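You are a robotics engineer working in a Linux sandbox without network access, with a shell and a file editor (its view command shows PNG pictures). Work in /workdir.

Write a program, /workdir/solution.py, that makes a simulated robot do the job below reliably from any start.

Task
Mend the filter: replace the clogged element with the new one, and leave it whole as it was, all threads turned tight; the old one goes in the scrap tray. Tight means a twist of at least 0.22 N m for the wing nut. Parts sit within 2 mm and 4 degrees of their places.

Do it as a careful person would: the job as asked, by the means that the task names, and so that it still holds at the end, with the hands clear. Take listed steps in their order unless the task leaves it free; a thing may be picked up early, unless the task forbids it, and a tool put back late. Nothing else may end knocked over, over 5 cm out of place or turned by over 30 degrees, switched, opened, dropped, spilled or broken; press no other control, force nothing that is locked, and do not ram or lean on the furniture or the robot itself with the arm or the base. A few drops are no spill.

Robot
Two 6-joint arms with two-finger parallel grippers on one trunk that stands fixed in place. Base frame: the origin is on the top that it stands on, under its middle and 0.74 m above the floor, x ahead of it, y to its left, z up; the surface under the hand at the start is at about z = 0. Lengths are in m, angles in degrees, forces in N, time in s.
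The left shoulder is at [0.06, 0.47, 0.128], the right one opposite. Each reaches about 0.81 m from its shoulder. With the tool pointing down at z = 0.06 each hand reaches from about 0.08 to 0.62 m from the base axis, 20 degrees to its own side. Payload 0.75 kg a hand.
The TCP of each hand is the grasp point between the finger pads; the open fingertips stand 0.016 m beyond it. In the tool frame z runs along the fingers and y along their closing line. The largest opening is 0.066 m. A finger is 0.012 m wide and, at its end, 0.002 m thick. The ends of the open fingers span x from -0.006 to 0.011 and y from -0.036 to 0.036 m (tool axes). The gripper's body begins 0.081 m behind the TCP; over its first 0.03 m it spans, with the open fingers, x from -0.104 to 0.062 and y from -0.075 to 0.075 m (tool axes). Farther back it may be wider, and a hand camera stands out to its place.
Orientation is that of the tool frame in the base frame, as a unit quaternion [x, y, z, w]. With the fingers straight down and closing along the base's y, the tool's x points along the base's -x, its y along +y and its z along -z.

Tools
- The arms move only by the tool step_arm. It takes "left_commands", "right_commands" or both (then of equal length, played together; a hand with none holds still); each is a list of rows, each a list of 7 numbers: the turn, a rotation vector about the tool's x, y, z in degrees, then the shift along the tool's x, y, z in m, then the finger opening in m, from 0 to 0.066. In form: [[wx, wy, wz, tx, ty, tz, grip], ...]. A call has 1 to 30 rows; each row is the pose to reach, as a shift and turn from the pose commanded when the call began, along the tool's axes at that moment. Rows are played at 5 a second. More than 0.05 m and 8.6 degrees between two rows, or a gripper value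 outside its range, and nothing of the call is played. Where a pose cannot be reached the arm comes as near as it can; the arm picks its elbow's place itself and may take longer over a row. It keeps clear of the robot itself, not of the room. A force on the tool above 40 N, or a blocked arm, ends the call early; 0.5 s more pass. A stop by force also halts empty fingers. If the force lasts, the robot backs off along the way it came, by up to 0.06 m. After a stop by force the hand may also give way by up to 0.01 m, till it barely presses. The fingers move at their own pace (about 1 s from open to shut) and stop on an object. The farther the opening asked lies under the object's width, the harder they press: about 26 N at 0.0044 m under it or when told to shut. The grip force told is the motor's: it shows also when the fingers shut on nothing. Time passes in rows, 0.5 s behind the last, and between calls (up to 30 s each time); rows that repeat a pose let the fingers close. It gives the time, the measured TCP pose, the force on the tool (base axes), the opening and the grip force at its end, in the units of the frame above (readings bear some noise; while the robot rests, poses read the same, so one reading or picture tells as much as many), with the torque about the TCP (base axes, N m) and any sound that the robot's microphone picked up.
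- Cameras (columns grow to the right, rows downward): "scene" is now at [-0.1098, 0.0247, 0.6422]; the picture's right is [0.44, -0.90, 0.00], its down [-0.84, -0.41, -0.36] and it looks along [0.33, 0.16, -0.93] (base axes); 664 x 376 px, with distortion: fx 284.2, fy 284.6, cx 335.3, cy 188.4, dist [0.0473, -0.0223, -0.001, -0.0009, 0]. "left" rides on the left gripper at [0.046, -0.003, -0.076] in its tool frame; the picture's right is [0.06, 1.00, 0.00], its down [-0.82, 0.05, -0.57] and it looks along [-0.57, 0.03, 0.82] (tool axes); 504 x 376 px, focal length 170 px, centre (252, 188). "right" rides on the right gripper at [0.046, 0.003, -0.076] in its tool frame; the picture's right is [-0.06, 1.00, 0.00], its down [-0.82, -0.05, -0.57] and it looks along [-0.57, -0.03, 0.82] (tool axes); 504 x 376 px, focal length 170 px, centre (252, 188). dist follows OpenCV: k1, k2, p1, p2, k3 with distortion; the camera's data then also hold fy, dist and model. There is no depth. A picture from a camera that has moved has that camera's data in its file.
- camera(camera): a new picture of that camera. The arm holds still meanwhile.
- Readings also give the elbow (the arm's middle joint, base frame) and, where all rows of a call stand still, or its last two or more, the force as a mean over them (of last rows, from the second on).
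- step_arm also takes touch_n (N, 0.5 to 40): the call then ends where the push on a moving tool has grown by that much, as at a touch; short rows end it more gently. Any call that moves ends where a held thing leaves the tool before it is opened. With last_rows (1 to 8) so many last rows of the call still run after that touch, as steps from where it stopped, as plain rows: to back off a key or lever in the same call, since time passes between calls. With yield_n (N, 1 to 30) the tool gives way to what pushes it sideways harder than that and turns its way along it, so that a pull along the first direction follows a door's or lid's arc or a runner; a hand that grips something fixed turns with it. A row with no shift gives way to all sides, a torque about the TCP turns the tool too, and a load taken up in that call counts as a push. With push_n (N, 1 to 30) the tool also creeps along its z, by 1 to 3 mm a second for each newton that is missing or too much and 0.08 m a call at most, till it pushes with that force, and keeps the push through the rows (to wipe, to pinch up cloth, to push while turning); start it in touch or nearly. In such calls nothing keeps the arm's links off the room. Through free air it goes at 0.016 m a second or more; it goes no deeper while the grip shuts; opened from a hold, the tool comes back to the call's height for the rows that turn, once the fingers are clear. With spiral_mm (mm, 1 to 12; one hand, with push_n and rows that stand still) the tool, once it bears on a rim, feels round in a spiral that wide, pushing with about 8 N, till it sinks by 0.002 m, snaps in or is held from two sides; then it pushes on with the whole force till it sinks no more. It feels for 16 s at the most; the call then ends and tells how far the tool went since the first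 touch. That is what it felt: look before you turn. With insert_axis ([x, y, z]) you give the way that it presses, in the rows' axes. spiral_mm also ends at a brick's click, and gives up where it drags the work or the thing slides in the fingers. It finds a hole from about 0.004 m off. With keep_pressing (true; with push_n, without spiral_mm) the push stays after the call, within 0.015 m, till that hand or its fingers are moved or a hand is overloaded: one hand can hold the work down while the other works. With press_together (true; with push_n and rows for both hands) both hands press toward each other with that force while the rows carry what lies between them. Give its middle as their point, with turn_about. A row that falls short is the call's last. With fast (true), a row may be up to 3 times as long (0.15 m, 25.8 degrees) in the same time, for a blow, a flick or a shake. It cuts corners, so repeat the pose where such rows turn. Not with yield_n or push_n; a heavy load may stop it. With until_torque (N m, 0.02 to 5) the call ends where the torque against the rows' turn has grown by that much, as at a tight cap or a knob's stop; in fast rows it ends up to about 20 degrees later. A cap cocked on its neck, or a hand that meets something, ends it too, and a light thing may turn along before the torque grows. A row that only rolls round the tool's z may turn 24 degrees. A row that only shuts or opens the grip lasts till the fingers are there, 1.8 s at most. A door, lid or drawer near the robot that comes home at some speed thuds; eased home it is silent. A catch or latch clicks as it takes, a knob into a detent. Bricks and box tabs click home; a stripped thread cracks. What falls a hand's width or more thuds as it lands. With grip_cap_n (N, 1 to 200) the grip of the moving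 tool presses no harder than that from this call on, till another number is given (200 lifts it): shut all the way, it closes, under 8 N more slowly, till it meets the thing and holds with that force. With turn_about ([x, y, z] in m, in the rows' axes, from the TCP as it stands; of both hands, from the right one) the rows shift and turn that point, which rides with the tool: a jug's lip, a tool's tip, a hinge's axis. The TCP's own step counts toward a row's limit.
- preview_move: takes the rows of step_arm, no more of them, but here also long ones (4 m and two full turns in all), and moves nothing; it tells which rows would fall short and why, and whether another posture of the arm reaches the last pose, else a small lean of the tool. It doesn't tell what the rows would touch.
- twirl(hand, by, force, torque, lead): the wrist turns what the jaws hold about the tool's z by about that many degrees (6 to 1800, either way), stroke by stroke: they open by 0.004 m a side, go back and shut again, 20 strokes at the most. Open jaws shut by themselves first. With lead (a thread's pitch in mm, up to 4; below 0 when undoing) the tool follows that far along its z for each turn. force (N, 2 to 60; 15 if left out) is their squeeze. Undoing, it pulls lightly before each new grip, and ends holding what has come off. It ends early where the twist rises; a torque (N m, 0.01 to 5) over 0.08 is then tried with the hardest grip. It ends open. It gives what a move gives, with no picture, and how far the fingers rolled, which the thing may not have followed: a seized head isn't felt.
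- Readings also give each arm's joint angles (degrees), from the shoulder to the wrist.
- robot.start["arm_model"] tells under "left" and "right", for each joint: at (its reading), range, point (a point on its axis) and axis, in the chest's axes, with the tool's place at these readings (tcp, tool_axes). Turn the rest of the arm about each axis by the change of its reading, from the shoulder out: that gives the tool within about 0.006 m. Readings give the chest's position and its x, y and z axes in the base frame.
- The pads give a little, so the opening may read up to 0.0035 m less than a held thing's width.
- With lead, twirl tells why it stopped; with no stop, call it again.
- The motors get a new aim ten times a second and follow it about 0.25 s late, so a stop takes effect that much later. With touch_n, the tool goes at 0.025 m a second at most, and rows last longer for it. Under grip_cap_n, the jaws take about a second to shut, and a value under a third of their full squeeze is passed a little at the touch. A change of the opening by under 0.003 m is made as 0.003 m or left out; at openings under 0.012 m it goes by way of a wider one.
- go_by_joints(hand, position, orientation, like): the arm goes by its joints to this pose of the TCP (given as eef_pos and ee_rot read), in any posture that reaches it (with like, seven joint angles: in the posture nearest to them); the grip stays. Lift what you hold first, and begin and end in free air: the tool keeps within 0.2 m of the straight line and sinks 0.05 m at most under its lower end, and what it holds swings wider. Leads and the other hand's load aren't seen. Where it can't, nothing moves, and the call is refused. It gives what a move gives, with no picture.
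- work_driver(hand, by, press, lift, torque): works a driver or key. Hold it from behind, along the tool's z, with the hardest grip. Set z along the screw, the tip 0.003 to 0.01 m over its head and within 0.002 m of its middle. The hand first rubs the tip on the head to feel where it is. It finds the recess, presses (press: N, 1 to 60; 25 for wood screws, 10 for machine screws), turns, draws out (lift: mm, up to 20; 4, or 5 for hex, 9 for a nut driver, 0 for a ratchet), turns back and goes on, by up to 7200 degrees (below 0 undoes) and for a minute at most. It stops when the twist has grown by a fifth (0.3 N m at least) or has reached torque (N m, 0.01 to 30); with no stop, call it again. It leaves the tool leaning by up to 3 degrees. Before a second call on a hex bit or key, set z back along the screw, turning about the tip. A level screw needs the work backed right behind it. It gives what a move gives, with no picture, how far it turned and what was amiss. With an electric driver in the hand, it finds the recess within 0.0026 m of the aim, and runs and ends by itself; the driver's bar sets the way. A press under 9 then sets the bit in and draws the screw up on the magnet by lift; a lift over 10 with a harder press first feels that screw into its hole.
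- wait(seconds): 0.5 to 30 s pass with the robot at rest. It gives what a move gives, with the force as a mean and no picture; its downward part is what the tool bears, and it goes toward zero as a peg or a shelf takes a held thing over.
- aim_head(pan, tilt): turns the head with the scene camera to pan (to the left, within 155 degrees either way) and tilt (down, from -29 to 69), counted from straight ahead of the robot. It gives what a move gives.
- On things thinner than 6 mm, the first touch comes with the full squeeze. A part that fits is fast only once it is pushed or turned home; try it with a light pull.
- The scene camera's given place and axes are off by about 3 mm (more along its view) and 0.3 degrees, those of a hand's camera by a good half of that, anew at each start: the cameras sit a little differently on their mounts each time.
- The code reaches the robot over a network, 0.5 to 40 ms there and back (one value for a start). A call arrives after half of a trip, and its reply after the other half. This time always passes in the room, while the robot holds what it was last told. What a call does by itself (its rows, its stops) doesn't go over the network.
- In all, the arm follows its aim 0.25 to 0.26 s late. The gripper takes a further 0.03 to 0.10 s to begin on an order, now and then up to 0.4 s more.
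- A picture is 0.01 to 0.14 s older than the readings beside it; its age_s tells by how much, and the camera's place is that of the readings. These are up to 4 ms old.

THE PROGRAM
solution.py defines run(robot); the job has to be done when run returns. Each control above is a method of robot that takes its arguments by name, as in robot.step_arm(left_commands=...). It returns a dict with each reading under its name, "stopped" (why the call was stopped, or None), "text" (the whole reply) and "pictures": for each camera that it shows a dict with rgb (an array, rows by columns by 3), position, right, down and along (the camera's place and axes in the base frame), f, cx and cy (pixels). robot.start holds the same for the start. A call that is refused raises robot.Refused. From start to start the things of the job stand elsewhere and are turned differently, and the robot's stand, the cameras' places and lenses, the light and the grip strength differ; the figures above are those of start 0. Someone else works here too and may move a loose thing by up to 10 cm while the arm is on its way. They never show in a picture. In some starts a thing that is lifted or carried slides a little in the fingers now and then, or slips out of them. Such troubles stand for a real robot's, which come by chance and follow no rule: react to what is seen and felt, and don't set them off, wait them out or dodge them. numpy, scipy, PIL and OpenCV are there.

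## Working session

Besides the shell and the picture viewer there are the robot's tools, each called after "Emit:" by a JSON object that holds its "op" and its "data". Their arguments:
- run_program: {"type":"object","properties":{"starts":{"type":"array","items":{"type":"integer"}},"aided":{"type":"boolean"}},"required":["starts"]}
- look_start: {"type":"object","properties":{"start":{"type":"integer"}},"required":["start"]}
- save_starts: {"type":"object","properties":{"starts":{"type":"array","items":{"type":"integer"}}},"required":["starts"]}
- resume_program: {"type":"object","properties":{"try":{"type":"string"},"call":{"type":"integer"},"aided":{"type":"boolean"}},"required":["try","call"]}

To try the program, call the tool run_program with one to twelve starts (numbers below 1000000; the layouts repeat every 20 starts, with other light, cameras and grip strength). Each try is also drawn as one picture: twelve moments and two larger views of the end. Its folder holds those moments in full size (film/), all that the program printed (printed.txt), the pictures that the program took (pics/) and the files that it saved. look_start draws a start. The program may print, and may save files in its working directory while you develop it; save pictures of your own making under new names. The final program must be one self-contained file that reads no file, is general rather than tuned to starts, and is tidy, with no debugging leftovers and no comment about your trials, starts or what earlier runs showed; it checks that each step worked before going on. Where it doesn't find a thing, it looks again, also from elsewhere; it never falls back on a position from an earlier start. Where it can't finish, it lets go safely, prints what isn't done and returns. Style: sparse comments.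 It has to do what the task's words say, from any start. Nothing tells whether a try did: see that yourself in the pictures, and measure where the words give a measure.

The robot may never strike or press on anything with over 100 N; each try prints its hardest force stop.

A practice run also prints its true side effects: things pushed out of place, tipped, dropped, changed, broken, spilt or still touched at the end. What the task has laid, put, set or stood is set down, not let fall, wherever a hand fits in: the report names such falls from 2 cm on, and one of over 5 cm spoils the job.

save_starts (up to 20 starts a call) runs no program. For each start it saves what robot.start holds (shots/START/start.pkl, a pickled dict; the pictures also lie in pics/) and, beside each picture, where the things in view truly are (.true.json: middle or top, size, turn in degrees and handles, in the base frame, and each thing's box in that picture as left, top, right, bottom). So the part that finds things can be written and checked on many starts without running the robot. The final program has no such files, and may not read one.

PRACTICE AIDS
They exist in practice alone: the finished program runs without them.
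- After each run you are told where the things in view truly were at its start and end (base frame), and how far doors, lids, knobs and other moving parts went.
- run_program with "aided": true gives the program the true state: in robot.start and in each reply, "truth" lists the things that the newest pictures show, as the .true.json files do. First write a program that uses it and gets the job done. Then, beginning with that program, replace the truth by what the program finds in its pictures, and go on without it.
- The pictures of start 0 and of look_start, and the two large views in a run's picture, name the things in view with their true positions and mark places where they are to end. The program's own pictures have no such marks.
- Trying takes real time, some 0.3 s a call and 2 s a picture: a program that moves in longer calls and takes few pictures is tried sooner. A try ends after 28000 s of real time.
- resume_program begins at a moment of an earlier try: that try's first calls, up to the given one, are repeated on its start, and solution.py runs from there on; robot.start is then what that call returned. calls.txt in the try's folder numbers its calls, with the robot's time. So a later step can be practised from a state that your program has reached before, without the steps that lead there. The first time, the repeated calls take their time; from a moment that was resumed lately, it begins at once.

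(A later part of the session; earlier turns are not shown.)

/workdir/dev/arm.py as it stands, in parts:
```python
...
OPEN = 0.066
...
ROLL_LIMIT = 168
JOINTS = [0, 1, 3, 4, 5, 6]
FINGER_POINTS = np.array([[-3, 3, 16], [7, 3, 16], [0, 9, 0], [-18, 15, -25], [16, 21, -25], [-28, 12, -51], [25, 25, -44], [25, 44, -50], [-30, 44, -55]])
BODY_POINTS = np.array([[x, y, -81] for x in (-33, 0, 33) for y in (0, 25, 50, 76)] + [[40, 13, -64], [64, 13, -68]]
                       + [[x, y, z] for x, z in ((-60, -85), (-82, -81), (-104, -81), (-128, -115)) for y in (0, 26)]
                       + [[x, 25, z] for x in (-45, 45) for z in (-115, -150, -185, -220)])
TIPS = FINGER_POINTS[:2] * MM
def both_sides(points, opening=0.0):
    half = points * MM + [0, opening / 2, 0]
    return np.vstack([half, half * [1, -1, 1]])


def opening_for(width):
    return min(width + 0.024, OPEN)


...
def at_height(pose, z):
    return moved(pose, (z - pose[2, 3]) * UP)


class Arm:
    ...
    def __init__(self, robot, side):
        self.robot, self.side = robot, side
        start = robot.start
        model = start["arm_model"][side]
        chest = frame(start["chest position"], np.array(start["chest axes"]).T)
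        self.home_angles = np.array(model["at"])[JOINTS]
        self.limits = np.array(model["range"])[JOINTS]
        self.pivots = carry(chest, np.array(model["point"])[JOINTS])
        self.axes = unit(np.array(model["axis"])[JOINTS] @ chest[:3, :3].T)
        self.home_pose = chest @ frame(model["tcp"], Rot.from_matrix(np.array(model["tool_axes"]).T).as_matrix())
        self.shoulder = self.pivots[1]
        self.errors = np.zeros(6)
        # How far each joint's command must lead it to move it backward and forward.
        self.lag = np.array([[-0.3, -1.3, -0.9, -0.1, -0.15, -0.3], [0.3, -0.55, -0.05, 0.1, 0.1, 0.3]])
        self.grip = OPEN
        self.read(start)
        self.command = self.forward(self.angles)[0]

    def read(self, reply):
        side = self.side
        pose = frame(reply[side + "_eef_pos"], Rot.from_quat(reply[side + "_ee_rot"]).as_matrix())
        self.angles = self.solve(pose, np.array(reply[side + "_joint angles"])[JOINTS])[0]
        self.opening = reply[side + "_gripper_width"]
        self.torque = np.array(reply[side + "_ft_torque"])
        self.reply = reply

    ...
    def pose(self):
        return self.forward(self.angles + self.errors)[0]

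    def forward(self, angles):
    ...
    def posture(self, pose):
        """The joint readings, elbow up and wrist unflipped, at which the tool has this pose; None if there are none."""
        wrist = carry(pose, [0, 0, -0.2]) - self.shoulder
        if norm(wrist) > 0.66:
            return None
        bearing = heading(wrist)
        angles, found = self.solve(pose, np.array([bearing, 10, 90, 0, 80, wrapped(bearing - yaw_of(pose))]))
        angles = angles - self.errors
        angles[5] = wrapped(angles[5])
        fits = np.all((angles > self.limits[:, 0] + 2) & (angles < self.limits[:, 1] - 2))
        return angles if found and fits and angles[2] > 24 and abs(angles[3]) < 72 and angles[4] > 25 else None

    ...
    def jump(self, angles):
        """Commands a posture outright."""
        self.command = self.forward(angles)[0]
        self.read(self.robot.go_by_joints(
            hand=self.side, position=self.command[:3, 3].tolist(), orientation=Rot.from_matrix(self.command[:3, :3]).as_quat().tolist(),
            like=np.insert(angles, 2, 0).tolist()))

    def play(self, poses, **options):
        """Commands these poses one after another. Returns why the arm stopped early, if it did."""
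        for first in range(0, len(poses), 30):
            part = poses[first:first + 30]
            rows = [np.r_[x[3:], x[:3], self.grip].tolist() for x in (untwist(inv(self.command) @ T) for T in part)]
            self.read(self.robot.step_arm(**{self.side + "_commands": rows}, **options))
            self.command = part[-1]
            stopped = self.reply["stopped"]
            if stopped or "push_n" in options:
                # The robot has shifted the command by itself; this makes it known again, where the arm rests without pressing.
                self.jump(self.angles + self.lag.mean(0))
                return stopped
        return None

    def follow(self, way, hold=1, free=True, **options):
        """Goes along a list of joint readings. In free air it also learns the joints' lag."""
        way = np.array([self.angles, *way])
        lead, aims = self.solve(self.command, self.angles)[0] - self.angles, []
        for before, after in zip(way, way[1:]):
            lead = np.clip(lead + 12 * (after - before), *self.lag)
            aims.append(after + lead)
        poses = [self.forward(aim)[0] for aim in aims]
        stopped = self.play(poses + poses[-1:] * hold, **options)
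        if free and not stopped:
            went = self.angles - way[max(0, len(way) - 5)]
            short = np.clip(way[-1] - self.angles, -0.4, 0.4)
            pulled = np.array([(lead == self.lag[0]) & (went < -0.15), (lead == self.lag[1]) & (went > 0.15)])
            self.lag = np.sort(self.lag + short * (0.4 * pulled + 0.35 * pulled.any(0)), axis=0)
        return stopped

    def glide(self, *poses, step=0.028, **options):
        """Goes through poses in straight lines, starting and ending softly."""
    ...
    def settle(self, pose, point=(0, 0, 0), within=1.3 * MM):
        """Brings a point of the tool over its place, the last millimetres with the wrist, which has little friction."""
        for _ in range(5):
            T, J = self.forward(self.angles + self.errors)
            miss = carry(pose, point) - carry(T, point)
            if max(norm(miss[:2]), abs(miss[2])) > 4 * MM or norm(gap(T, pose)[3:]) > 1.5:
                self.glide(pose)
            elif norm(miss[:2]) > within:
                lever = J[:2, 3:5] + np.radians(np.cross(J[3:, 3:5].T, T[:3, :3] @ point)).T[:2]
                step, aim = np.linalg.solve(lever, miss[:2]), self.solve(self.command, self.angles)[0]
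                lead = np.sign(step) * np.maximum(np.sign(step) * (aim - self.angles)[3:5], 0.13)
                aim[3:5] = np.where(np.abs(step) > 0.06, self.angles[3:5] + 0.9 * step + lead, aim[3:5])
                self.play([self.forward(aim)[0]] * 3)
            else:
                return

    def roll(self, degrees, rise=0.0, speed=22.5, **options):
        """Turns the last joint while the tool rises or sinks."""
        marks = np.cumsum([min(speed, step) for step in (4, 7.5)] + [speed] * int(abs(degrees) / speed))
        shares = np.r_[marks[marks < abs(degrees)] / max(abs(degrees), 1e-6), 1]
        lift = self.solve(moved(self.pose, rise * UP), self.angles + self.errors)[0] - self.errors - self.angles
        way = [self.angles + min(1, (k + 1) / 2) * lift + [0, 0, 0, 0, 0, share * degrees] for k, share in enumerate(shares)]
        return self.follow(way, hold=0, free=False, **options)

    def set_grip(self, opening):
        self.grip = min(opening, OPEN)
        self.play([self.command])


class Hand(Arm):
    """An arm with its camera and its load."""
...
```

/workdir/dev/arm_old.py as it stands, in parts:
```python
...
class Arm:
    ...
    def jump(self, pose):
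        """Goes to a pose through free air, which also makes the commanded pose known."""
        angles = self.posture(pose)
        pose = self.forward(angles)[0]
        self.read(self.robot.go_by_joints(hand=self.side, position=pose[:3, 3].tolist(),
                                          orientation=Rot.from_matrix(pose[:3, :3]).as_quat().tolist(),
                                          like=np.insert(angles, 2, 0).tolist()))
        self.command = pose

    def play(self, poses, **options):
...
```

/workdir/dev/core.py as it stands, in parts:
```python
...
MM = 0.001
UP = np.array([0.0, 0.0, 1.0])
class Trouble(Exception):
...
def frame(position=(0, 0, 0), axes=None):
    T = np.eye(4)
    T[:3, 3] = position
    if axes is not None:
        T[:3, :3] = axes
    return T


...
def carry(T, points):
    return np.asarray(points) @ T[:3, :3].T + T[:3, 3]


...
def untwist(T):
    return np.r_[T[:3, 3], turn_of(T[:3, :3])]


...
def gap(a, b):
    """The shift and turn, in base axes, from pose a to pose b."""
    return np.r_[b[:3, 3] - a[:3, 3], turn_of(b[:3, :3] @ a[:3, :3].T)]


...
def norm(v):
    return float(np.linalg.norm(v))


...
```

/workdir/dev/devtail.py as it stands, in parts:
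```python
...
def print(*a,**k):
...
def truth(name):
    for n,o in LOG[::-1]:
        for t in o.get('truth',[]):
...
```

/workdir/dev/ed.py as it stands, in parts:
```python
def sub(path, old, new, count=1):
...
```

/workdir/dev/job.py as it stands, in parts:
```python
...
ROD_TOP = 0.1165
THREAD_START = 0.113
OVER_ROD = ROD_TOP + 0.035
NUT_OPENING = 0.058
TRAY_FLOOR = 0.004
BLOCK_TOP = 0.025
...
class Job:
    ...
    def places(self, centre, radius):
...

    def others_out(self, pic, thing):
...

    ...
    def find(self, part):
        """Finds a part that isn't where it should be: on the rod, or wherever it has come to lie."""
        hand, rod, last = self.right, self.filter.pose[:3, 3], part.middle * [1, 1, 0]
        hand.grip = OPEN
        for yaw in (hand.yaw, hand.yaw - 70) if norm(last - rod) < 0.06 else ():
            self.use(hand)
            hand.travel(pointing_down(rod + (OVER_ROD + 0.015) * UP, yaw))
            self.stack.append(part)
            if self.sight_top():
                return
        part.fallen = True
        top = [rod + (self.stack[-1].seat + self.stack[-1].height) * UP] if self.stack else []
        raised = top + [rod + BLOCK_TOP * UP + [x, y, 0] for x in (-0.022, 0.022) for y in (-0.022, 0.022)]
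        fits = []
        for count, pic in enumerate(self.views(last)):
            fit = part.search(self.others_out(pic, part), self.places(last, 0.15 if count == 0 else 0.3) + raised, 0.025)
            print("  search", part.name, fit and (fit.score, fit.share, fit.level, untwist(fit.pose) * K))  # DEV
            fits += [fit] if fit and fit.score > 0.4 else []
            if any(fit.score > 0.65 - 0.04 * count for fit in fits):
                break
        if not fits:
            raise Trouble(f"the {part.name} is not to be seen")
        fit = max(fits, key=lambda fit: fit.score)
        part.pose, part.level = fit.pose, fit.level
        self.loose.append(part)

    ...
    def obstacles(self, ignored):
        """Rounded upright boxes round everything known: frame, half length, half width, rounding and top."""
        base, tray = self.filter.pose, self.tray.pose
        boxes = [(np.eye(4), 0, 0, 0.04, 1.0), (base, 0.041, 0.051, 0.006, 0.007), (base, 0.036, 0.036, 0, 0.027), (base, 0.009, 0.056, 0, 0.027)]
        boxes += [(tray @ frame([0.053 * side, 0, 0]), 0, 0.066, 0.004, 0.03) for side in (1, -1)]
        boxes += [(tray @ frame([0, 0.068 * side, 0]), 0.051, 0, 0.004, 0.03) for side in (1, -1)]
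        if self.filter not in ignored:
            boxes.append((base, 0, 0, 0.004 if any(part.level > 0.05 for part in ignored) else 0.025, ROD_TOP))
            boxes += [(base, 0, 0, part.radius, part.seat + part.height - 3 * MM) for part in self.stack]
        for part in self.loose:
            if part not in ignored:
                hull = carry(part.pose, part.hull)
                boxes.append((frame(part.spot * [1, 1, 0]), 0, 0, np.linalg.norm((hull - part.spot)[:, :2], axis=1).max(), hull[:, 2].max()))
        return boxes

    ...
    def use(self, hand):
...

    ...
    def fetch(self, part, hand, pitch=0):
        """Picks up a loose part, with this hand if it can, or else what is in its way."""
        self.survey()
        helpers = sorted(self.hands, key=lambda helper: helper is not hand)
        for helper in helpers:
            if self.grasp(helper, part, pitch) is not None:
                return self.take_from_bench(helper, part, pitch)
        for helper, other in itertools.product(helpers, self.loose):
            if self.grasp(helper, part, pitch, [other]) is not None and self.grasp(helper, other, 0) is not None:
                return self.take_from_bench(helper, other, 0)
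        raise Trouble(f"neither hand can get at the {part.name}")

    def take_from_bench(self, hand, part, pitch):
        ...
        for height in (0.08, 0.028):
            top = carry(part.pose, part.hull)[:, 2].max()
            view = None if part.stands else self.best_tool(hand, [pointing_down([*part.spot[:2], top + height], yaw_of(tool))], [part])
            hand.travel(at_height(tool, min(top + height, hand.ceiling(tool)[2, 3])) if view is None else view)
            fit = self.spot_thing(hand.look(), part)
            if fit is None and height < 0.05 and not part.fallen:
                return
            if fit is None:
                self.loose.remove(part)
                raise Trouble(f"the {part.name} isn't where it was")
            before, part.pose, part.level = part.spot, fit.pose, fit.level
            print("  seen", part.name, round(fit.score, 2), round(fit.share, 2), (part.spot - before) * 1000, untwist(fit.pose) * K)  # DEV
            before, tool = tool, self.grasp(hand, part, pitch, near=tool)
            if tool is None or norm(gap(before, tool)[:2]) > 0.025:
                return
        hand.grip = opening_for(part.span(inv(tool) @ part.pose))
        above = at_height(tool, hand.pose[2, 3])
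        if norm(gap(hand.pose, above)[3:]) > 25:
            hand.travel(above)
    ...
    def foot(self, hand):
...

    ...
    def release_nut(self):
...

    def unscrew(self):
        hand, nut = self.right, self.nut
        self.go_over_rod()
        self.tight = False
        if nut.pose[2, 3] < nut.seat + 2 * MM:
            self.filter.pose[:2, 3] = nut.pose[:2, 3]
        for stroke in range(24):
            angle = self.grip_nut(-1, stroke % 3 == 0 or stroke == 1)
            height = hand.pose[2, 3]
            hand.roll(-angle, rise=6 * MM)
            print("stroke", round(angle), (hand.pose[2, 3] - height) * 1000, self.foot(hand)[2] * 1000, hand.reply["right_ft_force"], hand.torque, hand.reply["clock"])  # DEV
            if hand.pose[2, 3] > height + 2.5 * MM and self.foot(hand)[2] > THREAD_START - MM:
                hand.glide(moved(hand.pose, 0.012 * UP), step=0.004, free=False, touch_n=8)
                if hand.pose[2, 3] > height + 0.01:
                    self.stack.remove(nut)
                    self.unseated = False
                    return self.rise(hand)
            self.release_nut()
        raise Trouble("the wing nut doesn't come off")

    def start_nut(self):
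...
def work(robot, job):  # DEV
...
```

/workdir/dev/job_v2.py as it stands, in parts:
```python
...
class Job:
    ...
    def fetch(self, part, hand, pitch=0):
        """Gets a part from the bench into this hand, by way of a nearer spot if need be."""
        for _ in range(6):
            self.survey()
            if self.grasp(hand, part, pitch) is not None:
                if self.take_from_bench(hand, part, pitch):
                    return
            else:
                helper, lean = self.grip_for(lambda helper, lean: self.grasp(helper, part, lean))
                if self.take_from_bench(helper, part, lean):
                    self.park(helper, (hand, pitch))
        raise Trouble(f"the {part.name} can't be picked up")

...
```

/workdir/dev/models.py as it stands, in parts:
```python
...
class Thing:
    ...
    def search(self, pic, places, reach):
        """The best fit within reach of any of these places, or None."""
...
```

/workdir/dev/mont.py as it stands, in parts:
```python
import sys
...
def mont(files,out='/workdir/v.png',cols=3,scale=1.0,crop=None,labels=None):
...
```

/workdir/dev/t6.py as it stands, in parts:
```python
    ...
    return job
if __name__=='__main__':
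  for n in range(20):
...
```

```bash
cd /workdir && ./py - <<'EOF'
import pickle, numpy as np, collections, re
from vis import *
np.set_printoptions(precision=0,suppress=True,linewidth=200)
O=pickle.load(open('runs/024_start13/prev.pkl','rb'))
for o in O:
    if 'at its end' in o[2]: print(o[1],o[2][:150]); 
    if O.index(o)>25 if False else False: break
EOF
```

```text
[  99.   26.   66.   13.  121. -157.] right hand would fall short: row 9, 10, 11, 12 (row 9: joint 6 at its end (1 is at the shoulder); short by 0.012 m and 67.0 degrees; no clear posture 
[  88.   14.   91.   -0.   75. -171.] right hand would fall short: row 9, 10, 11, 12 (row 9: joint 6 at its end (1 is at the shoulder); short by 0.009 m and 55.0 degrees; another posture o
[  92.   19.  107.   -0.   54. -124.] right hand would fall short: row 11, 12 (row 11: joint 6 at its end (1 is at the shoulder); short by 0.013 m and 69.0 degrees; no clear posture reache
[  89.   20.  105.   -0.   55. -139.] right hand would fall short: row 10, 11, 12 (row 10: joint 6 at its end (1 is at the shoulder); short by 0.012 m and 67.0 degrees; no clear posture re
[  87.   12.   94.   -0.   75. -134.] right hand would fall short: row 10, 11, 12 (row 10: joint 6 at its end (1 is at the shoulder); short by 0.012 m and 71.0 degrees; another posture of 
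[  61.   11.  132.   24.   71. -157.] right hand would fall short: row 11, 12 (row 11: joint 6 at its end (1 is at the shoulder); short by 0.007 m and 53.0 degrees; another posture of the 
[ 105.  -22.  151.   -0.   51. -152.] right hand would fall short: row 9, 10, 11, 12 (row 9: joint 6 at its end (1 is at the shoulder); short by 0.009 m and 68.0 degrees; another posture o
[  81.   29.   90.   -0.   61. -137.] right hand would fall short: row 10, 11, 12 (row 10: joint 6 at its end (1 is at the shoulder); short by 0.013 m and 69.0 degrees; another posture of 
[  89.   19.  112.   11.   72. -160.] right hand would fall short: row 9, 10, 11, 12 (row 9: joint 6 at its end (1 is at the shoulder); short by 0.012 m and 71.0 degrees; another posture o
[  85.  -22.  157.   -0.   44. -144.] right hand would fall short: row 10, 11, 12 (row 10: joint 6 at its end (1 is at the shoulder); short by 0.007 m and 63.0 degrees; no clear posture re
[101.   2. 119.  -0.  59. -95.] right hand would fall short: row 12 (row 12: joint 6 at its end (1 is at the shoulder); short by 0.015 m and 87.0 degrees; another posture of the arm 
[ 92. -15. 146.  -0.  50. -90.] right hand would fall short: row 12 (row 12: joint 6 at its end (1 is at the shoulder); short by 0.011 m and 92.0 degrees; another posture of the arm 
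[123.   2. 137. -48.  53. -55.] right hand would fall short: row 11, 12 (row 11: joint 6 at its end (1 is at the shoulder); short by 0.016 m and 94.0 degrees; another posture of the 
[ 87.  12.  93.  -0.  75. -98.] right hand would fall short: row 12 (row 12: joint 6 at its end (1 is at the shoulder); short by 0.015 m and 85.0 degrees; another posture of the arm 
[  88.   13.   92.   -0.   75. -107.] right hand would fall short: row 12 (row 12: joint 6 at its end (1 is at the shoulder); short by 0.015 m and 75.0 degrees; another posture of the arm 
[ 104.   -6.  106.  -13.   61. -145.] right hand would fall short: row 9, 10, 11, 12 (row 9: joint 6 at its end (1 is at the shoulder); short by 0.011 m and 64.0 degrees; another posture o
[  79.   45.   61.   -0.   74. -161.] right hand would fall short: row 10, 11, 12 (row 10: joint 6 at its end (1 is at the shoulder); short by 0.011 m and 50.0 degrees; another posture of 
[  91.    3.  131.   -0.   46. -165.] right hand would fall short: row 9, 10, 11, 12 (row 9: joint 6 at its end (1 is at the shoulder); short by 0.009 m and 59.0 degrees; another posture o
[  90.   -1.  113.  -11.   49. -150.] right hand would fall short: row 9, 10, 11, 12 (row 9: joint 6 at its end (1 is at the shoulder); short by 0.01 m and 61.0 degrees; another posture of
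[  59.  -37.  128.   -0.   89. -144.] right hand would fall short: row 11, 12 (row 11: joint 6 at its end (1 is at the shoulder); short by 0.004 m and 51.0 degrees; another posture of the 
[  55.  -25.  146.   -0.   59. -146.] right hand would fall short: row 11, 12 (row 11: joint 6 at its end (1 is at the shoulder); short by 0.004 m and 50.0 degrees; another posture of the 
[  87.   33.   87.   31.  100. -145.] right hand would fall short: row 10, 11, 12 (row 10: joint 6 at its end (1 is at the shoulder); short by 0.013 m and 72.0 degrees; no clear posture re
[  94.   -0.  129.   -0.   51. -171.] right hand would fall short: row 9, 10, 11, 12 (row 9: joint 6 at its end (1 is at the shoulder); short by 0.009 m and 54.0 degrees; another posture o
[ 113.  -10.  107.   -8.   80. -108.] right hand would fall short: row 10, 11, 12 (row 10: joint 6 at its end (1 is at the shoulder); short by 0.015 m and 88.0 degrees; another posture of 
[  56.  -12.  124.   11.   81. -143.] right hand would fall short: row 12 (row 12: joint 6 at its end (1 is at the shoulder); short by 0.005 m and 47.0 degrees; another posture of the arm 
[ 100.  -10.  133.   -0.   57. -153.] right hand would fall short: row 9, 10, 11, 12 (row 9: joint 6 at its end (1 is at the shoulder); short by 0.009 m and 67.0 degrees; another posture o
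[ 92.  20. 105.  -0.  54. -93.] right hand would fall short: row 12 (row 12: joint 6 at its end (1 is at the shoulder); short by 0.017 m and 89.0 degrees; no clear posture reaches th
[  34.  -43.  131.   -0.   92. -169.] right hand would fall short: row 11, 12 (row 11: joint 6 at its end (1 is at the shoulder); short by 0.002 m and 29.0 degrees; another posture of the 
[104. -24. 133.  -0.  71. -93.] right hand would fall short: row 11, 12 (row 11: joint 6 at its end (1 is at the shoulder); short by 0.012 m and 96.0 degrees; another posture of the 
[107.   0. 124. -19.  63. -64.] right hand would fall short: row 12 (row 12: joint 6 at its end (1 is at the shoulder); short by 0.016 m and 107.0 degrees; another posture of the arm
[  91.  -22.  131.   -0.   71. -146.] right hand would fall short: row 10, 11, 12 (row 10: joint 6 at its end (1 is at the shoulder); short by 0.008 m and 61.0 degrees; another posture of 
[  99.   18.  104.   -0.   59. -114.] right hand would fall short: row 11, 12 (row 11: joint 6 at its end (1 is at the shoulder); short by 0.016 m and 77.0 degrees; no clear posture reache
[  73.    1.  106.   36.  103. -130.] right hand would fall short: row 11, 12 (row 11: joint 6 at its end (1 is at the shoulder); short by 0.009 m and 75.0 degrees; another posture of the 
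[  65.   -0.  136.   -0.   45. -168.] right hand would fall short: row 10, 11, 12 (row 10: joint 6 at its end (1 is at the shoulder); short by 0.006 m and 43.0 degrees; another posture of 
[  93.   -5.  141.   -0.   44. -127.] right hand would fall short: row 10, 11, 12 (row 10: joint 6 at its end (1 is at the shoulder); short by 0.01 m and 76.0 degrees; another posture of t
[  81.   15.  113.   -0.   51. -106.] right hand would fall short: row 12 (row 12: joint 6 at its end (1 is at the shoulder); short by 0.013 m and 76.0 degrees; another posture of the arm 
[  97.    1.  134.   -0.   45. -140.] right hand would fall short: row 10, 11, 12 (row 10: joint 6 at its end (1 is at the shoulder); short by 0.011 m and 66.0 degrees; another posture of 
[  73.   34.   59.   -0.   87. -121.] right hand would fall short: row 12 (row 12: joint 6 at its end (1 is at the shoulder); short by 0.013 m and 63.0 degrees; another posture of the arm 
[  85.   48.   56.   -0.   76. -142.] right hand would fall short: row 10, 11, 12 (row 10: joint 6 at its end (1 is at the shoulder); short by 0.015 m and 65.0 degrees; another posture of 
[  71.   39.   71.   25.   82. -120.] right hand would fall short: row 12 (row 12: joint 6 at its end (1 is at the shoulder); short by 0.014 m and 72.0 degrees; another posture of the arm 
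[  85.   38.   66.    8.   95. -158.] right hand would fall short: row 9, 10, 11, 12 (row 9: joint 6 at its end (1 is at the shoulder); short by 0.013 m and 69.0 degrees; no clear posture 
[  90.  -10.  107.   -0.   83. -141.] right hand would fall short: row 10, 11, 12 (row 10: joint 6 at its end (1 is at the shoulder); short by 0.009 m and 66.0 degrees; another posture of 
[  75.  -10.  120.   -0.   70. -148.] right hand would fall short: row 10, 11, 12 (row 10: joint 6 at its end (1 is at the shoulder); short by 0.007 m and 60.0 degrees; another posture of 
[  61.  -20.  150.    1.   53. -166.] right hand would fall short: row 10, 11, 12 (row 10: joint 6 at its end (1 is at the shoulder); short by 0.005 m and 46.0 degrees; another posture of 
[  48.  -14.  124.   -0.   70. -143.] right hand would fall short: row 12 (row 12: joint 6 at its end (1 is at the shoulder); short by 0.004 m and 41.0 degrees; another posture of the arm 
[  35.  -18.  130.   10.   84. -150.] right hand would fall short: row 12 (row 12: joint 6 at its end (1 is at the shoulder); short by 0.003 m and 39.0 degrees; another posture of the arm 
[  82.  -19.  155.   -0.   44. -128.] right hand would fall short: row 11, 12 (row 11: joint 6 at its end (1 is at the shoulder); short by 0.007 m and 65.0 degrees; another posture of the 
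[  90.    6.  101.   -0.   72. -160.] right hand would fall short: row 9, 10, 11, 12 (row 9: joint 6 at its end (1 is at the shoulder); short by 0.01 m and 63.0 degrees; another posture of
[ 104.    9.  123.   -0.   48. -142.] right hand would fall short: row 9, 10, 11, 12 (row 9: joint 6 at its end (1 is at the shoulder); short by 0.013 m and 76.0 degrees; another posture o
[ 108.  -32.  151.   -0.   61. -172.] right hand would fall short: row 8, 9, 10, 11, 12 (row 8: joint 6 at its end (1 is at the shoulder); short by 0.009 m and 68.0 degrees; another postur
[ 100.  -10.  147.   -0.   43. -160.] right hand would fall short: row 9, 10, 11, 12 (row 9: joint 6 at its end (1 is at the shoulder); short by 0.009 m and 62.0 degrees; another posture o
[ 102.  -19.  129.   -0.   70. -124.] right hand would fall short: row 10, 11, 12 (row 10: joint 6 at its end (1 is at the shoulder); short by 0.011 m and 78.0 degrees; another posture of 
[ 100.  -33.  165.   -6.   36. -160.] right hand would fall short: row 9, 10, 11, 12 (row 9: joint 6 at its end (1 is at the shoulder); short by 0.008 m and 52.0 degrees; no clear posture 
[ 103.   17.  105.   -0.   58. -109.] right hand would fall short: row 11, 12 (row 11: joint 6 at its end (1 is at the shoulder); short by 0.016 m and 82.0 degrees; another posture of the 
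[  72.    9.   84.    1.   94. -172.] right hand would fall short: row 9, 10, 11, 12 (row 9: joint 6 at its end (1 is at the shoulder); short by 0.008 m and 56.0 degrees; another posture o
[ 105.   -1.  136.   -0.   44. -167.] right hand would fall short: row 8, 9, 10, 11, 12 (row 8: joint 6 at its end (1 is at the shoulder); short by 0.012 m and 70.0 degrees; another postur
[103. -35. 140.  -0.  75. -78.] right hand would fall short: row 12 (row 12: joint 6 at its end (1 is at the shoulder); short by 0.011 m and 103.0 degrees; another posture of the arm
[ 103.    4.   91.   -0.   85. -149.] right hand would fall short: row 9, 10, 11, 12 (row 9: joint 6 at its end (1 is at the shoulder); short by 0.012 m and 71.0 degrees; another posture o
[  97.  -45.  132.   -0.   93. -102.] right hand would fall short: row 11, 12 (row 11: joint 6 at its end (1 is at the shoulder); short by 0.008 m and 87.0 degrees; another posture of the 
[  89.   12.   95.    4.   90. -168.] right hand would fall short: row 9, 10, 11, 12 (row 9: joint 6 at its end (1 is at the shoulder); short by 0.01 m and 61.0 degrees; another posture of
[ 111.  -58.  167.  -28.   49. -124.] right hand would fall short: row 9, 10, 11, 12 (row 9: joint 6 at its end (1 is at the shoulder); short by 0.006 m and 57.0 degrees; no clear posture 
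[  85.  -18.  154.   -0.   44. -144.] right hand would fall short: row 10, 11, 12 (row 10: joint 6 at its end (1 is at the shoulder); short by 0.008 m and 61.0 degrees; another posture of 
[  94.  -15.  113.   10.   98. -149.] right hand would fall short: row 9, 10, 11, 12 (row 9: joint 6 at its end (1 is at the shoulder); short by 0.009 m and 77.0 degrees; another posture o
[  88.  -35.  140.   -0.   75. -145.] right hand would fall short: row 10, 11, 12 (row 10: joint 6 at its end (1 is at the shoulder); short by 0.007 m and 61.0 degrees; another posture of 
[  92.   10.   97.   -0.   74. -144.] right hand would fall short: row 10, 11, 12 (row 10: joint 6 at its end (1 is at the shoulder); short by 0.011 m and 63.0 degrees; another posture of 
[  95.   11.  108.   12.   67. -124.] right hand would fall short: row 11, 12 (row 11: joint 6 at its end (1 is at the shoulder); short by 0.014 m and 75.0 degrees; another posture of the 
[  59.  -22.  157.   -0.   44. -164.] right hand would fall short: row 10, 11, 12 (row 10: joint 6 at its end (1 is at the shoulder); short by 0.006 m and 46.0 degrees; no clear posture re
[  84.   17.   86.    5.   79. -113.] right hand would fall short: row 11, 12 (row 11: joint 6 at its end (1 is at the shoulder); short by 0.015 m and 80.0 degrees; another posture of the 
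[-21.   2. 127.   0.  52. 169.] right hand would fall short: row 12 (row 12: joint 6 at its end (1 is at the shoulder); short by 0.002 m and 14.0 degrees; another posture of the arm 
[  64.    0.  135.   -2.   42. -152.] right hand would fall short: row 10, 11, 12 (row 10: joint 6 at its end (1 is at the shoulder); short by 0.007 m and 54.0 degrees; another posture of 
[  57.  -41.  164.   -5.   41. -165.] right hand would fall short: row 10, 11, 12 (row 10: joint 6 at its end (1 is at the shoulder); short by 0.004 m and 35.0 degrees; no clear posture re
[  83.    7.  120.   -0.   53. -121.] right hand would fall short: row 11, 12 (row 11: joint 6 at its end (1 is at the shoulder); short by 0.011 m and 72.0 degrees; another posture of the 
[  86.   31.   75.   -0.   74. -144.] right hand would fall short: row 10, 11, 12 (row 10: joint 6 at its end (1 is at the shoulder); short by 0.013 m and 63.0 degrees; another posture of 
[ 107.    3.  131.   -0.   46. -116.] right hand would fall short: row 10, 11, 12 (row 10: joint 6 at its end (1 is at the shoulder); short by 0.014 m and 85.0 degrees; another posture of 
[ 113.  -10.  107.   -0.   83. -134.] right hand would fall short: row 9, 10, 11, 12 (row 9: joint 6 at its end (1 is at the shoulder); short by 0.013 m and 82.0 degrees; another posture o
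[  50.   -6.  125.   10.   98. -166.] right hand would fall short: row 11, 12 (row 11: joint 6 at its end (1 is at the shoulder); short by 0.003 m and 38.0 degrees; another posture of the 
[-17. -22. 144.   0.  58. 165.] right hand would fall short: row 12 (row 12: joint 6 at its end (1 is at the shoulder); short by 0.003 m and 18.0 degrees; another posture of the arm 
[  78.   -8.  145.   -0.   43. -159.] right hand would fall short: row 10, 11, 12 (row 10: joint 6 at its end (1 is at the shoulder); short by 0.006 m and 51.0 degrees; another posture of 
[112. -10. 107.  -0.  83. -68.] right hand would fall short: row 12 (row 12: joint 6 at its end (1 is at the shoulder); short by 0.017 m and 113.0 degrees; another posture of the arm
[  83.    7.  125.   -0.   47. -137.] right hand would fall short: row 10, 11, 12 (row 10: joint 6 at its end (1 is at the shoulder); short by 0.01 m and 69.0 degrees; another posture of t
[  85.    7.   88.    3.   94. -156.] right hand would fall short: row 9, 10, 11, 12 (row 9: joint 6 at its end (1 is at the shoulder); short by 0.009 m and 67.0 degrees; another posture o
[  86.   19.  107.   -0.   54. -135.] right hand would fall short: row 10, 11, 12 (row 10: joint 6 at its end (1 is at the shoulder); short by 0.013 m and 70.0 degrees; another posture of 
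[  73.   -3.   99.   -0.   84. -134.] right hand would fall short: row 11, 12 (row 11: joint 6 at its end (1 is at the shoulder); short by 0.008 m and 60.0 degrees; another posture of the 
[109.  -0. 109.  -0.  71. -85.] right hand would fall short: row 12 (row 12: joint 6 at its end (1 is at the shoulder); short by 0.018 m and 96.0 degrees; another posture of the arm 
[  48.  -34.  126.    5.   94. -139.] right hand would fall short: row 12 (row 12: joint 6 at its end (1 is at the shoulder); short by 0.004 m and 48.0 degrees; another posture of the arm 
[  45.    1.  128.   -0.   51. -166.] right hand would fall short: row 11, 12 (row 11: joint 6 at its end (1 is at the shoulder); short by 0.004 m and 31.0 degrees; another posture of the 
[  65.  -18.  154.   -0.   44. -158.] right hand would fall short: row 10, 11, 12 (row 10: joint 6 at its end (1 is at the shoulder); short by 0.006 m and 51.0 degrees; another posture of 
[  38.    6.  127.   -0.   47. -158.] right hand would fall short: row 12 (row 12: joint 6 at its end (1 is at the shoulder); short by 0.003 m and 26.0 degrees; another posture of the arm 
[  74.   -9.  146.   -0.   43. -154.] right hand would fall short: row 10, 11, 12 (row 10: joint 6 at its end (1 is at the shoulder); short by 0.007 m and 54.0 degrees; another posture of 
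[  89.   11.  119.   -0.   49. -108.] right hand would fall short: row 11, 12 (row 11: joint 6 at its end (1 is at the shoulder); short by 0.014 m and 83.0 degrees; another posture of the 
[  82.   29.   79.   -0.   72. -167.] right hand would fall short: row 9, 10, 11, 12 (row 9: joint 6 at its end (1 is at the shoulder); short by 0.011 m and 58.0 degrees; another posture o
```

```bash
cd /workdir && ./py - <<'EOF'
import pickle, numpy as np
from vis import *
import matplotlib; matplotlib.use('Agg'); import matplotlib.pyplot as plt
O=[o for o in pickle.load(open('runs/024_start13/prev.pkl','rb')) if 'at its end' not in o[2]]
bad=np.array(['body' in o[2] for o in O]); P=np.array([o[0][:3,3] for o in O]); A=np.array([o[1] for o in O])
pts=np.vstack([both_sides(BODY_POINTS),both_sides(FINGER_POINTS,OPEN)])
def d(o,c): return np.linalg.norm((carry(o[0],pts)-c)[:,:2],axis=1).min()
ds=np.array([d(o,[.06,-.47,0]) for o in O]); dt=np.array([d(o,[0,0,0]) for o in O])
f,ax=plt.subplots(1,3,figsize=(15,5))
c=np.where(bad,'r','g')
ax[0].scatter(P[:,0],P[:,1],c=c,s=10); ax[1].scatter(ds,A[:,2],c=c,s=10); ax[1].set_xlabel('hand dist to shoulder'); ax[1].set_ylabel('j3'); ax[2].scatter(dt,P[:,2],c=c,s=10); ax[2].set_xlim(0,.2)
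plt.tight_layout(); plt.savefig('v.png',dpi=80)
EOF
```

```text
Traceback (most recent call last):
  File "<stdin>", line 3, in <module>
ModuleNotFoundError: No module named 'matplotlib'
```

View /workdir/v.png

```text
The path /workdir/v.png does not exist. Please provide a valid path.
```

```bash
cd /workdir && cat > dev/t7.py <<'EOF'
import pickle, numpy as np
from vis import *
O=[o for o in pickle.load(open('runs/024_start13/prev.pkl','rb')) if 'at its end' not in o[2]]
bad=np.array(['body' in o[2] for o in O]); P=np.array([o[0][:3,3] for o in O]); A=np.array([o[1] for o in O])
pts=np.vstack([both_sides(BODY_POINTS),both_sides(FINGER_POINTS,OPEN)])
def d(o,c): return np.linalg.norm((carry(o[0],pts)-c)[:,:2],axis=1).min()
ds=np.array([d(o,[.06,-.47,0]) for o in O]); dt=np.array([d(o,[0,0,0]) for o in O])
def sc(x,y):
    im=np.full((420,420,3),255,np.uint8)
    u=20+380*(x-x.min())/np.ptp(x); v=400-380*(y-y.min())/np.ptp(y)
    for a,b,c in zip(u,v,bad): cv2.circle(im,(int(a),int(b)),2,(255,0,0) if c else (0,150,0),-1)
    cv2.putText(im,f'x {x.min():.2f}..{x.max():.2f} y {y.min():.2f}..{y.max():.2f}',(5,12),0,.45,(0,0,0))
    return im
if __name__=='__main__':
    mont([sc(P[:,0],P[:,1]),sc(ds,A[:,2]),sc(dt,P[:,2])],cols=3)
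EOF
./py dev/t7.py
```

```text
(no output)
```

View /workdir/v.png

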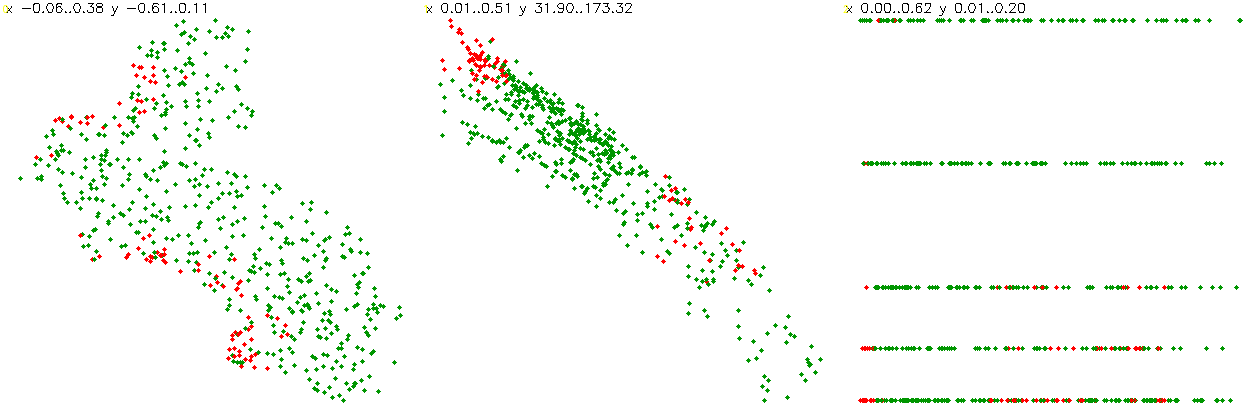

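```bash
cd /workdir && ./py - <<'EOF'
from t7 import *
np.set_printoptions(precision=3,suppress=True,linewidth=200)
near=P[:,1]<-0.2
def dd(o,c,top):
    q=carry(o[0],pts)-c
    q[:,2]=np.maximum(q[:,2]-top,0)
    return np.linalg.norm(q,axis=1).min()
for top in (0,.05,.1,.13,.2):
    s=np.array([dd(o,[.06,-.47,0],top) for o in O]); t=np.array([dd(o,[0,0,0],top) for o in O])
    print(top,'shoulder bad max',np.sort(s[near&bad])[-4:],'good lost',(s[near&~bad]<s[near&bad].max()).sum(),'| trunk',np.sort(t[~near&bad])[-4:],(t[~near&~bad]<t[~near&bad].max()).sum())
print(np.sort(A[near&bad,2])[:12], (A[near&~bad,2]>145).sum())
for o,a in zip(O,A):
    if 'body' in o[2] and a[2]<150 and o[0][1,3]<-.2: print(o[0][:3,3],a.round(),round(dd(o,[.06,-.47,0],.1),3),o[2][60:130])
EOF
```

```text
0 shoulder bad max [0.129 0.131 0.136 0.137] good lost 19 | trunk [0.144 0.17  0.19  0.229] 172
0.05 shoulder bad max [0.108 0.108 0.11  0.111] good lost 19 | trunk [0.1   0.121 0.141 0.191] 169
0.1 shoulder bad max [0.097 0.098 0.098 0.1  ] good lost 19 | trunk [0.072 0.078 0.094 0.151] 158
0.13 shoulder bad max [0.097 0.097 0.098 0.098] good lost 28 | trunk [0.044 0.05  0.068 0.125] 139
0.2 shoulder bad max [0.097 0.097 0.098 0.098] good lost 49 | trunk [0.028 0.037 0.038 0.076] 76
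[146.546 149.971 150.329 150.392 151.004 151.222 151.888 152.25  152.341 152.564 152.652 152.685] 68
[ 0.157 -0.392  0.04 ] [  5.  -9. 150.  22.  72.  23.] 0.067 ld meet the robot's body; short by 0.025 m and 4.0 degrees; no clear p
[ 0.02  -0.342  0.07 ] [120. -22. 147.  -9.  73. 157.] 0.1 eet the robot's body; short by 0.03 m and 5.0 degrees; no clear postur
```

```bash
cd /workdir && cp dev/job.py dev/job_v3.py && cp dev/arm.py dev/arm_v3.py && ./py - <<'EOF'
import pickle,glob,re
for d in sorted(glob.glob('runs/023*'))+sorted(glob.glob('runs/02[02]*')):
    L=pickle.load(open(d+'/log.pkl','rb'))
    hits=[(i,re.search(r'\(row.*?\)',o['text'][o['text'].find('out of reach'):]).group(0)[:90]) for i,(n,o) in enumerate(L) if 'out of reach' in o.get('text','')]
    print(d,len(hits),hits[:3])
EOF
cat dev/t6.py; cat dev/ed.py; sed -n 1,47p dev/vis.py
```

```text
runs/023_start102 0 []
runs/023_start103 0 []
runs/023_start108 0 []
runs/023_start112 3 [(213, "(row 5: the arm would meet the robot's body; short by 0.006 m and 0.0 degrees)"), (234, "(row 6: the arm would meet the robot's body; short by 0.004 m and 0.0 degrees)"), (235, "(row 5: the arm would meet the robot's body; short by 0.003 m and 0.0 degrees)")]
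runs/023_start113 0 []
runs/023_start114 0 []
runs/023_start117 0 []
runs/023_start119 0 []
runs/020_start13 0 []
runs/022_start13 0 []
from vis import *
def setup(n):
    st=pickle.load(open(f'/workdir/shots/{n}/start.pkl','rb'))
    class R: start=st
    job=Job(R); T={}
    for f in glob.glob(f'/workdir/shots/{n}/pics/*.true.json'):
        d=json.load(open(f)); d=d if isinstance(d,list) else d.get('things',d.get('truth'))
        for t in d:
            if 'centre' in t: T[t['name']]=t
    job.room=np.full((160,280),0.3)
    if 'filter leaflet' in T:
        t=T['filter leaflet']; P=upright([*t['centre'][:2],0],t['yaw']); x,y=np.mgrid[:160,:280]*GRID+GRID_CORNER[:,None,None]
        l=np.abs(carry(inv(P),np.dstack([x,y,0*x]))[...,:2])-np.array(t['size'][:2])/2
        job.room=np.linalg.norm(np.maximum(l,0),axis=2)+np.minimum(l.max(2),0)
    for th,nm in ((job.filter,'filter cover'),(job.tray,'scrap tray'),(job.new,'new element')):
        if nm not in T: return None
        th.pose=upright([*T[nm]['centre'][:2],0],T[nm]['yaw']+(90 if th is job.filter else 0))
    for p in job.stack: p.pose=moved(job.filter.pose,p.seat*UP)
    return job
if __name__=='__main__':
  for n in range(20):
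    job=setup(n)
    if job is None: print(n,'-'); continue
    R=job.right; job.stack=[job.old]
    try: h,p=job.grip_for_tray()
    except Trouble as e: print(n,e); continue
    t=job.best_tool(R,[job.old.gripped(job.old.pose,y,p if h is R else 0) for y in YAWS],[job.filter])
    g=job.grasp(R,job.new,0)
    print(n,job.filter.spot[:2],h.side,p,t is not None and (round(yaw_of(t)),R.posture(t).round()),'new',g is not None and round(job.new.lean(inv(g)@job.new.pose)))
  for pos,yaw,pitch in (((.2,-.03,.09),70,55),((.17,.04,.08),70,55),((.28,-.26,.09),-100,-50),((.28,-.26,.09),-60,50),((.36,-.3,.09),-60,50)):
    T=pointing_down(pos,yaw,pitch); print(R.posture(T),R.ceiling(T) is not None)
def sub(path, old, new, count=1):
    path='/workdir/dev/'+path+'.py'
    s=open(path).read(); assert s.count(old)>=1,(path,old); open(path,'w').write(s.replace(old,new,count))
import numpy as np, cv2, pickle, json, glob, sys, time
sys.path.insert(0,'/workdir/dev')
from mont import mont
np.set_printoptions(precision=2, suppress=True, linewidth=180)
for _f in ['core','models','arm','job']:
    try: exec(compile(open(f'/workdir/dev/{_f}.py').read(),f'/workdir/dev/{_f}.py','exec'))
    except FileNotFoundError: pass
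def gam(a): return (255*(a/255.)**.7).astype(np.uint8)
def zoom(rgb,box,s,pts=None):
    x0,y0,x1,y1=box
    im=cv2.resize(np.ascontiguousarray(rgb[y0:y1,x0:x1]),None,fx=s,fy=s,interpolation=cv2.INTER_CUBIC)
    cols=[(0,255,0),(255,0,255),(0,255,255),(255,255,0),(255,0,0)]
    for k,P in enumerate(pts or []):
        for u,v in P:
            if np.isfinite(u) and abs(u)<5000 and abs(v)<5000: cv2.circle(im,(int(round((u-x0+.5)*s-.5)),int(round((v-y0+.5)*s-.5))),1,cols[k%5],-1)
    return im
def loadpics(run,cam='right'):
    L=pickle.load(open(run+'/log.pkl','rb')); out=[]; last=None
    for tag,o in L:
        if 'right_eef_pos' in o: last=o
        if cam in o.get('pictures',{}): out.append((tag,o['pictures'][cam],last,o))
    return out
def toolpose(o,side='right'): return frame(o[side+'_eef_pos'],Rot.from_quat(o[side+'_ee_rot']).as_matrix())
def rawrgb(data):
    rgb=np.ascontiguousarray(data['rgb'])
    if 'dist' in data: rgb=cv2.undistort(rgb,np.array([[data['f'],0,data['cx']-.5],[0,data['fy'],data['cy']-.5],[0,0,1]]),np.array(data['dist'],float))
    return rgb
def showfit(fit,pad=8,size=380):
    uv=fit.uv; rgb=rawrgb(fit.pic.data)
    lo=np.maximum(uv.min(0)-pad,0).astype(int); hi=np.minimum(uv.max(0)+pad,rgb.shape[1::-1]).astype(int)
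    good=fit.w>0.5
    return zoom(gam(rgb),(*lo,*hi),size/max(hi-lo),[uv[good],uv[~good]])
K=np.array([1000,1000,1000,1,1,1])
class Replay:
    def __init__(s,run):
        s.L=pickle.load(open(run+'/log.pkl','rb')); s.start=s.L[0][1]; s.i=0
    def __getattr__(s,n):
        def f(**k):
            s.i+=1
            if s.i>=len(s.L): raise StopIteration
            assert s.L[s.i][0]==n,(s.i,s.L[s.i][0],n)
            return s.L[s.i][1]
        return f
FITS=[]
_init=Fit.__init__
def _logged(self,*a,**k): _init(self,*a,**k); self.args=a; FITS.append(self)
Fit.__init__=_logged
```

```bash
cd /workdir && ./py - <<'EOF'
import pickle,glob,numpy as np
np.set_printoptions(precision=2,suppress=True,linewidth=200)
A=np.array([pickle.load(open(f,'rb'))['hands']['right'][0]['lag'] for f in glob.glob('runs/02[023]*/state_*.pkl')+glob.glob('runs/019*/state_*.pkl') if 'start112' not in f])
print(len(A)); print(np.median(A,0)); print(np.percentile(A,1,axis=0)); print(np.percentile(A,99,axis=0))
EOF
```

```text
221
[[-0.25 -1.31 -1.08 -0.03 -0.15 -0.12]
 [ 0.23 -0.35 -0.1   0.07  0.08  0.14]]
[[-0.43 -1.93 -1.45 -0.44 -0.53 -0.49]
 [-0.06 -0.88 -0.4  -0.17 -0.22 -0.22]]
[[ 0.03 -0.89 -0.67  0.18  0.19  0.22]
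 [ 0.46  0.05  0.2   0.42  0.47  0.6 ]]
```

```bash
cd /workdir && ./py - <<'EOF'
from ed import sub
sub('arm','''JOINTS = [0, 1, 3, 4, 5, 6]
''','''JOINTS = [0, 1, 3, 4, 5, 6]
# How far each joint's command must lead it to move it backward and forward, and how much that can vary.
LAG = np.array([[-0.3, -1.3, -1.0, -0.1, -0.15, -0.25], [0.3, -0.5, -0.1, 0.1, 0.1, 0.25]])
LAG_PLAY = np.array([0.35, 0.7, 0.5, 0.35, 0.35, 0.4])
''')
sub('arm','''        # How far each joint's command must lead it to move it backward and forward.
        self.lag = np.array([[-0.3, -1.3, -0.9, -0.1, -0.15, -0.3], [0.3, -0.55, -0.05, 0.1, 0.1, 0.3]])
''','''        self.lag = LAG
''')
sub('arm','fits and angles[2] > 24 and','fits and 24 < angles[2] < 148 and')
sub('arm','''        self.command = self.forward(angles)[0]
        self.read(self.robot.go_by_joints(
            hand=self.side, position=self.command[:3, 3].tolist(), orientation=Rot.from_matrix(self.command[:3, :3]).as_quat().tolist(),
            like=np.insert(angles, 2, 0).tolist()))
''','''        pose = self.forward(angles)[0]
        self.read(self.robot.go_by_joints(
            hand=self.side, position=pose[:3, 3].tolist(), orientation=Rot.from_matrix(pose[:3, :3]).as_quat().tolist(),
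            like=np.insert(angles, 2, 0).tolist()))
        self.command = pose
''')
sub('arm','''            stopped = self.reply["stopped"]
            if stopped or "push_n" in options:
                # The robot has shifted the command by itself; this makes it known again, where the arm rests without pressing.
                self.jump(self.angles + self.lag.mean(0))
''','''            stopped = self.reply["stopped"] or ("out of reach" if "out of reach" in self.reply["text"] else None)
            if stopped or "push_n" in options:
                # The robot has shifted the command by itself; this makes it known again, where the arm rests without pressing.
                self.command = self.forward(self.angles)[0]
                self.jump(self.angles + self.lag.mean(0))
''')
sub('arm','''        if free and not stopped:
            went''','''        if free and not stopped and np.abs(way[-1] - self.angles).max() < 2:
            went''')
sub('arm','''            self.lag = np.sort(self.lag + short * (0.4 * pulled + 0.35 * pulled.any(0)), axis=0)
''','''            lag = self.lag + short * (0.4 * pulled + 0.35 * pulled.any(0))
            self.lag = np.sort(np.clip(lag, LAG - LAG_PLAY, LAG + LAG_PLAY), axis=0)
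''')
sub('arm','''        for _ in range(5):
            T, J = self.forward(self.angles + self.errors)
            miss = carry(pose, point) - carry(T, point)
            if max(norm(miss[:2]), abs(miss[2])) > 4 * MM or norm(gap(T, pose)[3:]) > 1.5:
                self.glide(pose)
''','''        for _ in range(6):
            T, J = self.forward(self.angles + self.errors)
            miss = carry(pose, point) - carry(T, point)
            if max(norm(miss[:2]), abs(miss[2])) > 4 * MM or norm(gap(T, pose)[3:]) > 1.5:
                self.glide(pose, free=False, touch_n=15)
''')
sub('arm','''            else:
                return

    def roll''','''            else:
                return
        if norm(carry(pose, point) - carry(self.pose, point)) > within + 4 * MM:
            raise Trouble(f"the {self.side} hand doesn't get to its place")

    def roll''')
sub('job','''THREAD_START = 0.113
''','''THREAD_START = 0.113
THREAD_LEAD = 1.25 * MM
''')
sub('job','''        boxes = [(np.eye(4), 0, 0, 0.04, 1.0), (base, 0.041, 0.051, 0.006, 0.007), (base, 0.036, 0.036, 0, 0.027), (base, 0.009, 0.056, 0, 0.027)]
''','''        boxes = [(np.eye(4), 0, 0, 0.045, 1.0)] + [(frame(hand.shoulder), 0, 0, 0.1, 0.15) for hand in self.hands]
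        boxes += [(base, 0.041, 0.051, 0.006, 0.007), (base, 0.036, 0.036, 0, 0.027), (base, 0.009, 0.056, 0, 0.027)]
''')
sub('job','''        raised = top + [rod + BLOCK_TOP * UP + [x, y, 0] for x in (-0.022, 0.022) for y in (-0.022, 0.022)]
''','''        block = [rod + BLOCK_TOP * UP + [x, y, 0] for x in (-0.022, 0.022) for y in (-0.022, 0.022)]
''')
sub('job','''            fit = part.search(self.others_out(pic, part), self.places(last, 0.15 if count == 0 else 0.3) + raised, 0.025)
            print("  search", part.name, fit and (fit.score, fit.share, fit.level, untwist(fit.pose) * K))  # DEV
            fits += [fit] if fit and fit.score > 0.4 else []
''','''            around = self.places(last, 0.15 if count == 0 else 0.3) + block
            found = part.search(self.others_out(pic, part), around, 0.025), part.search(pic, top, 0.025)
            print("  search", part.name, [fit and (fit.score, fit.share, fit.level, untwist(fit.pose) * K) for fit in found])  # DEV
            fits += [fit for fit in found if fit and fit.score > 0.4]
''')
sub('job','''        raise Trouble(f"neither hand can get at the {part.name}")
''','''        self.loose.remove(part)
        raise Trouble(f"neither hand can get at the {part.name}")
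''')
sub('job','''            height = hand.pose[2, 3]
            hand.roll(-angle, rise=6 * MM)
''','''            height, risen = hand.pose[2, 3], nut.pose[2, 3] + angle / 360 * THREAD_LEAD
            late = risen > THREAD_START - 2.5 * MM
            hand.roll(-angle, rise=(5.5 if late else 1.5) * MM)
''')
sub('job','''            if hand.pose[2, 3] > height + 2.5 * MM and self.foot(hand)[2] > THREAD_START - MM:
''','''            if late and hand.pose[2, 3] > height + 3 * MM:
''')
sub('job','''            self.release_nut()
        raise Trouble("the wing nut doesn't come off")''','''            self.release_nut()
            nut.pose = at_height(nut.pose, risen)
        raise Trouble("the wing nut doesn't come off")''')
EOF
cat dev/e12.py
```

```text
def main(robot):
    job=restore(robot,'/workdir/runs/014_start13/state_03.pkl'); R=job.right
    R.jump(R.angles+R.lag.mean(0))
    names={'wing nut':'wing nut','cover':'filter cover','collar':'element collar','new element':'new element'}
    def get(part):
        for _ in range(12):
            try:
                if R.load is part and abs(part.lean(part.held))<8 and R.span<part.width+.005: return True
                loaded=[h for h in job.hands if h.load]
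                if loaded: job.park(loaded[0]); print('  TRUTH',truth(names[part.name]))
                elif part not in job.loose: job.find(part); print('  TRUTH',truth(names[part.name]))
                else: job.fetch(part,R)
            except Trouble as e: print('Trouble',e,truth(names[part.name])); job.back_off()
            mark(job,str(len(LOG)))
    for part,spot,z,yaw,pitch in PLAN:
        if not get(part:=getattr(job,part)): return
        tools=[pointing_down([spot[0],spot[1],z],y,pitch) for y in YAWS]
        R.travel(job.best_tool(R,tools,costs=[abs(wrapped(y-yaw))/3 for y in YAWS]) if pitch else pointing_down([spot[0],spot[1],z],yaw))
        part.pose=R.pose@part.held; R.load=None; R.set_grip(OPEN); job.rise(R); print('DROPPED',part.name)
        if not get(part): return
        job.park(R)
    print('DONE')
PLAN=[('cover',(.2,-.2),.085,-120,50),('new',(.2,-.04),.08,70,50),('nut',(.326,-.07),.128,90,0),('nut',(.275,-.04),.11,0,0)]
```

```bash
cd /workdir && cat > dev/e14.py <<'EOF'
NAMES={'wing nut':'wing nut','cover':'filter cover','collar':'element collar','new element':'new element','clogged element':'clogged element'}
def inject(robot,job,p=0.22,most=2):
    rng=np.random.default_rng(int(robot.start['pictures']['scene']['rgb'].astype(np.int64).sum())%100000)
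    plain=Hand.play; left=[most]
    def play(self,poses,**o):
        part=self.load
        if part and not o and left[0] and len(poses)>6 and part not in job.stack and poses[-1][2,3]>0.1 and norm(poses[-1][:3,3]-poses[0][:3,3])>0.03 and rng.random()<p/2:
            k=int(rng.integers(4,len(poses)-1)); left[0]-=1
            plain(self,poses[:k]); self.load=None; part.pose=self.pose@part.held
            self.set_grip(opening_for(self.span)); print('DROPPED',part.name,part.pose[:3,3]*1000)
            raise Trouble(f"the {part.name} slipped out of the fingers")
        return plain(self,poses,**o)
    Hand.play=play
    find=job.find
    def found(part):
        try: find(part)
        finally:
            t=truth(NAMES[part.name]); print('FOUND',part.name,part.middle*1000,part.pose[:3,2],'TRUE',t and np.array(t['centre'])*1000)
    job.find=found
def main(robot):
    job=Job(robot); inject(robot,job); work(robot,job)
EOF
./mk e14
```

```text
(no output)
```

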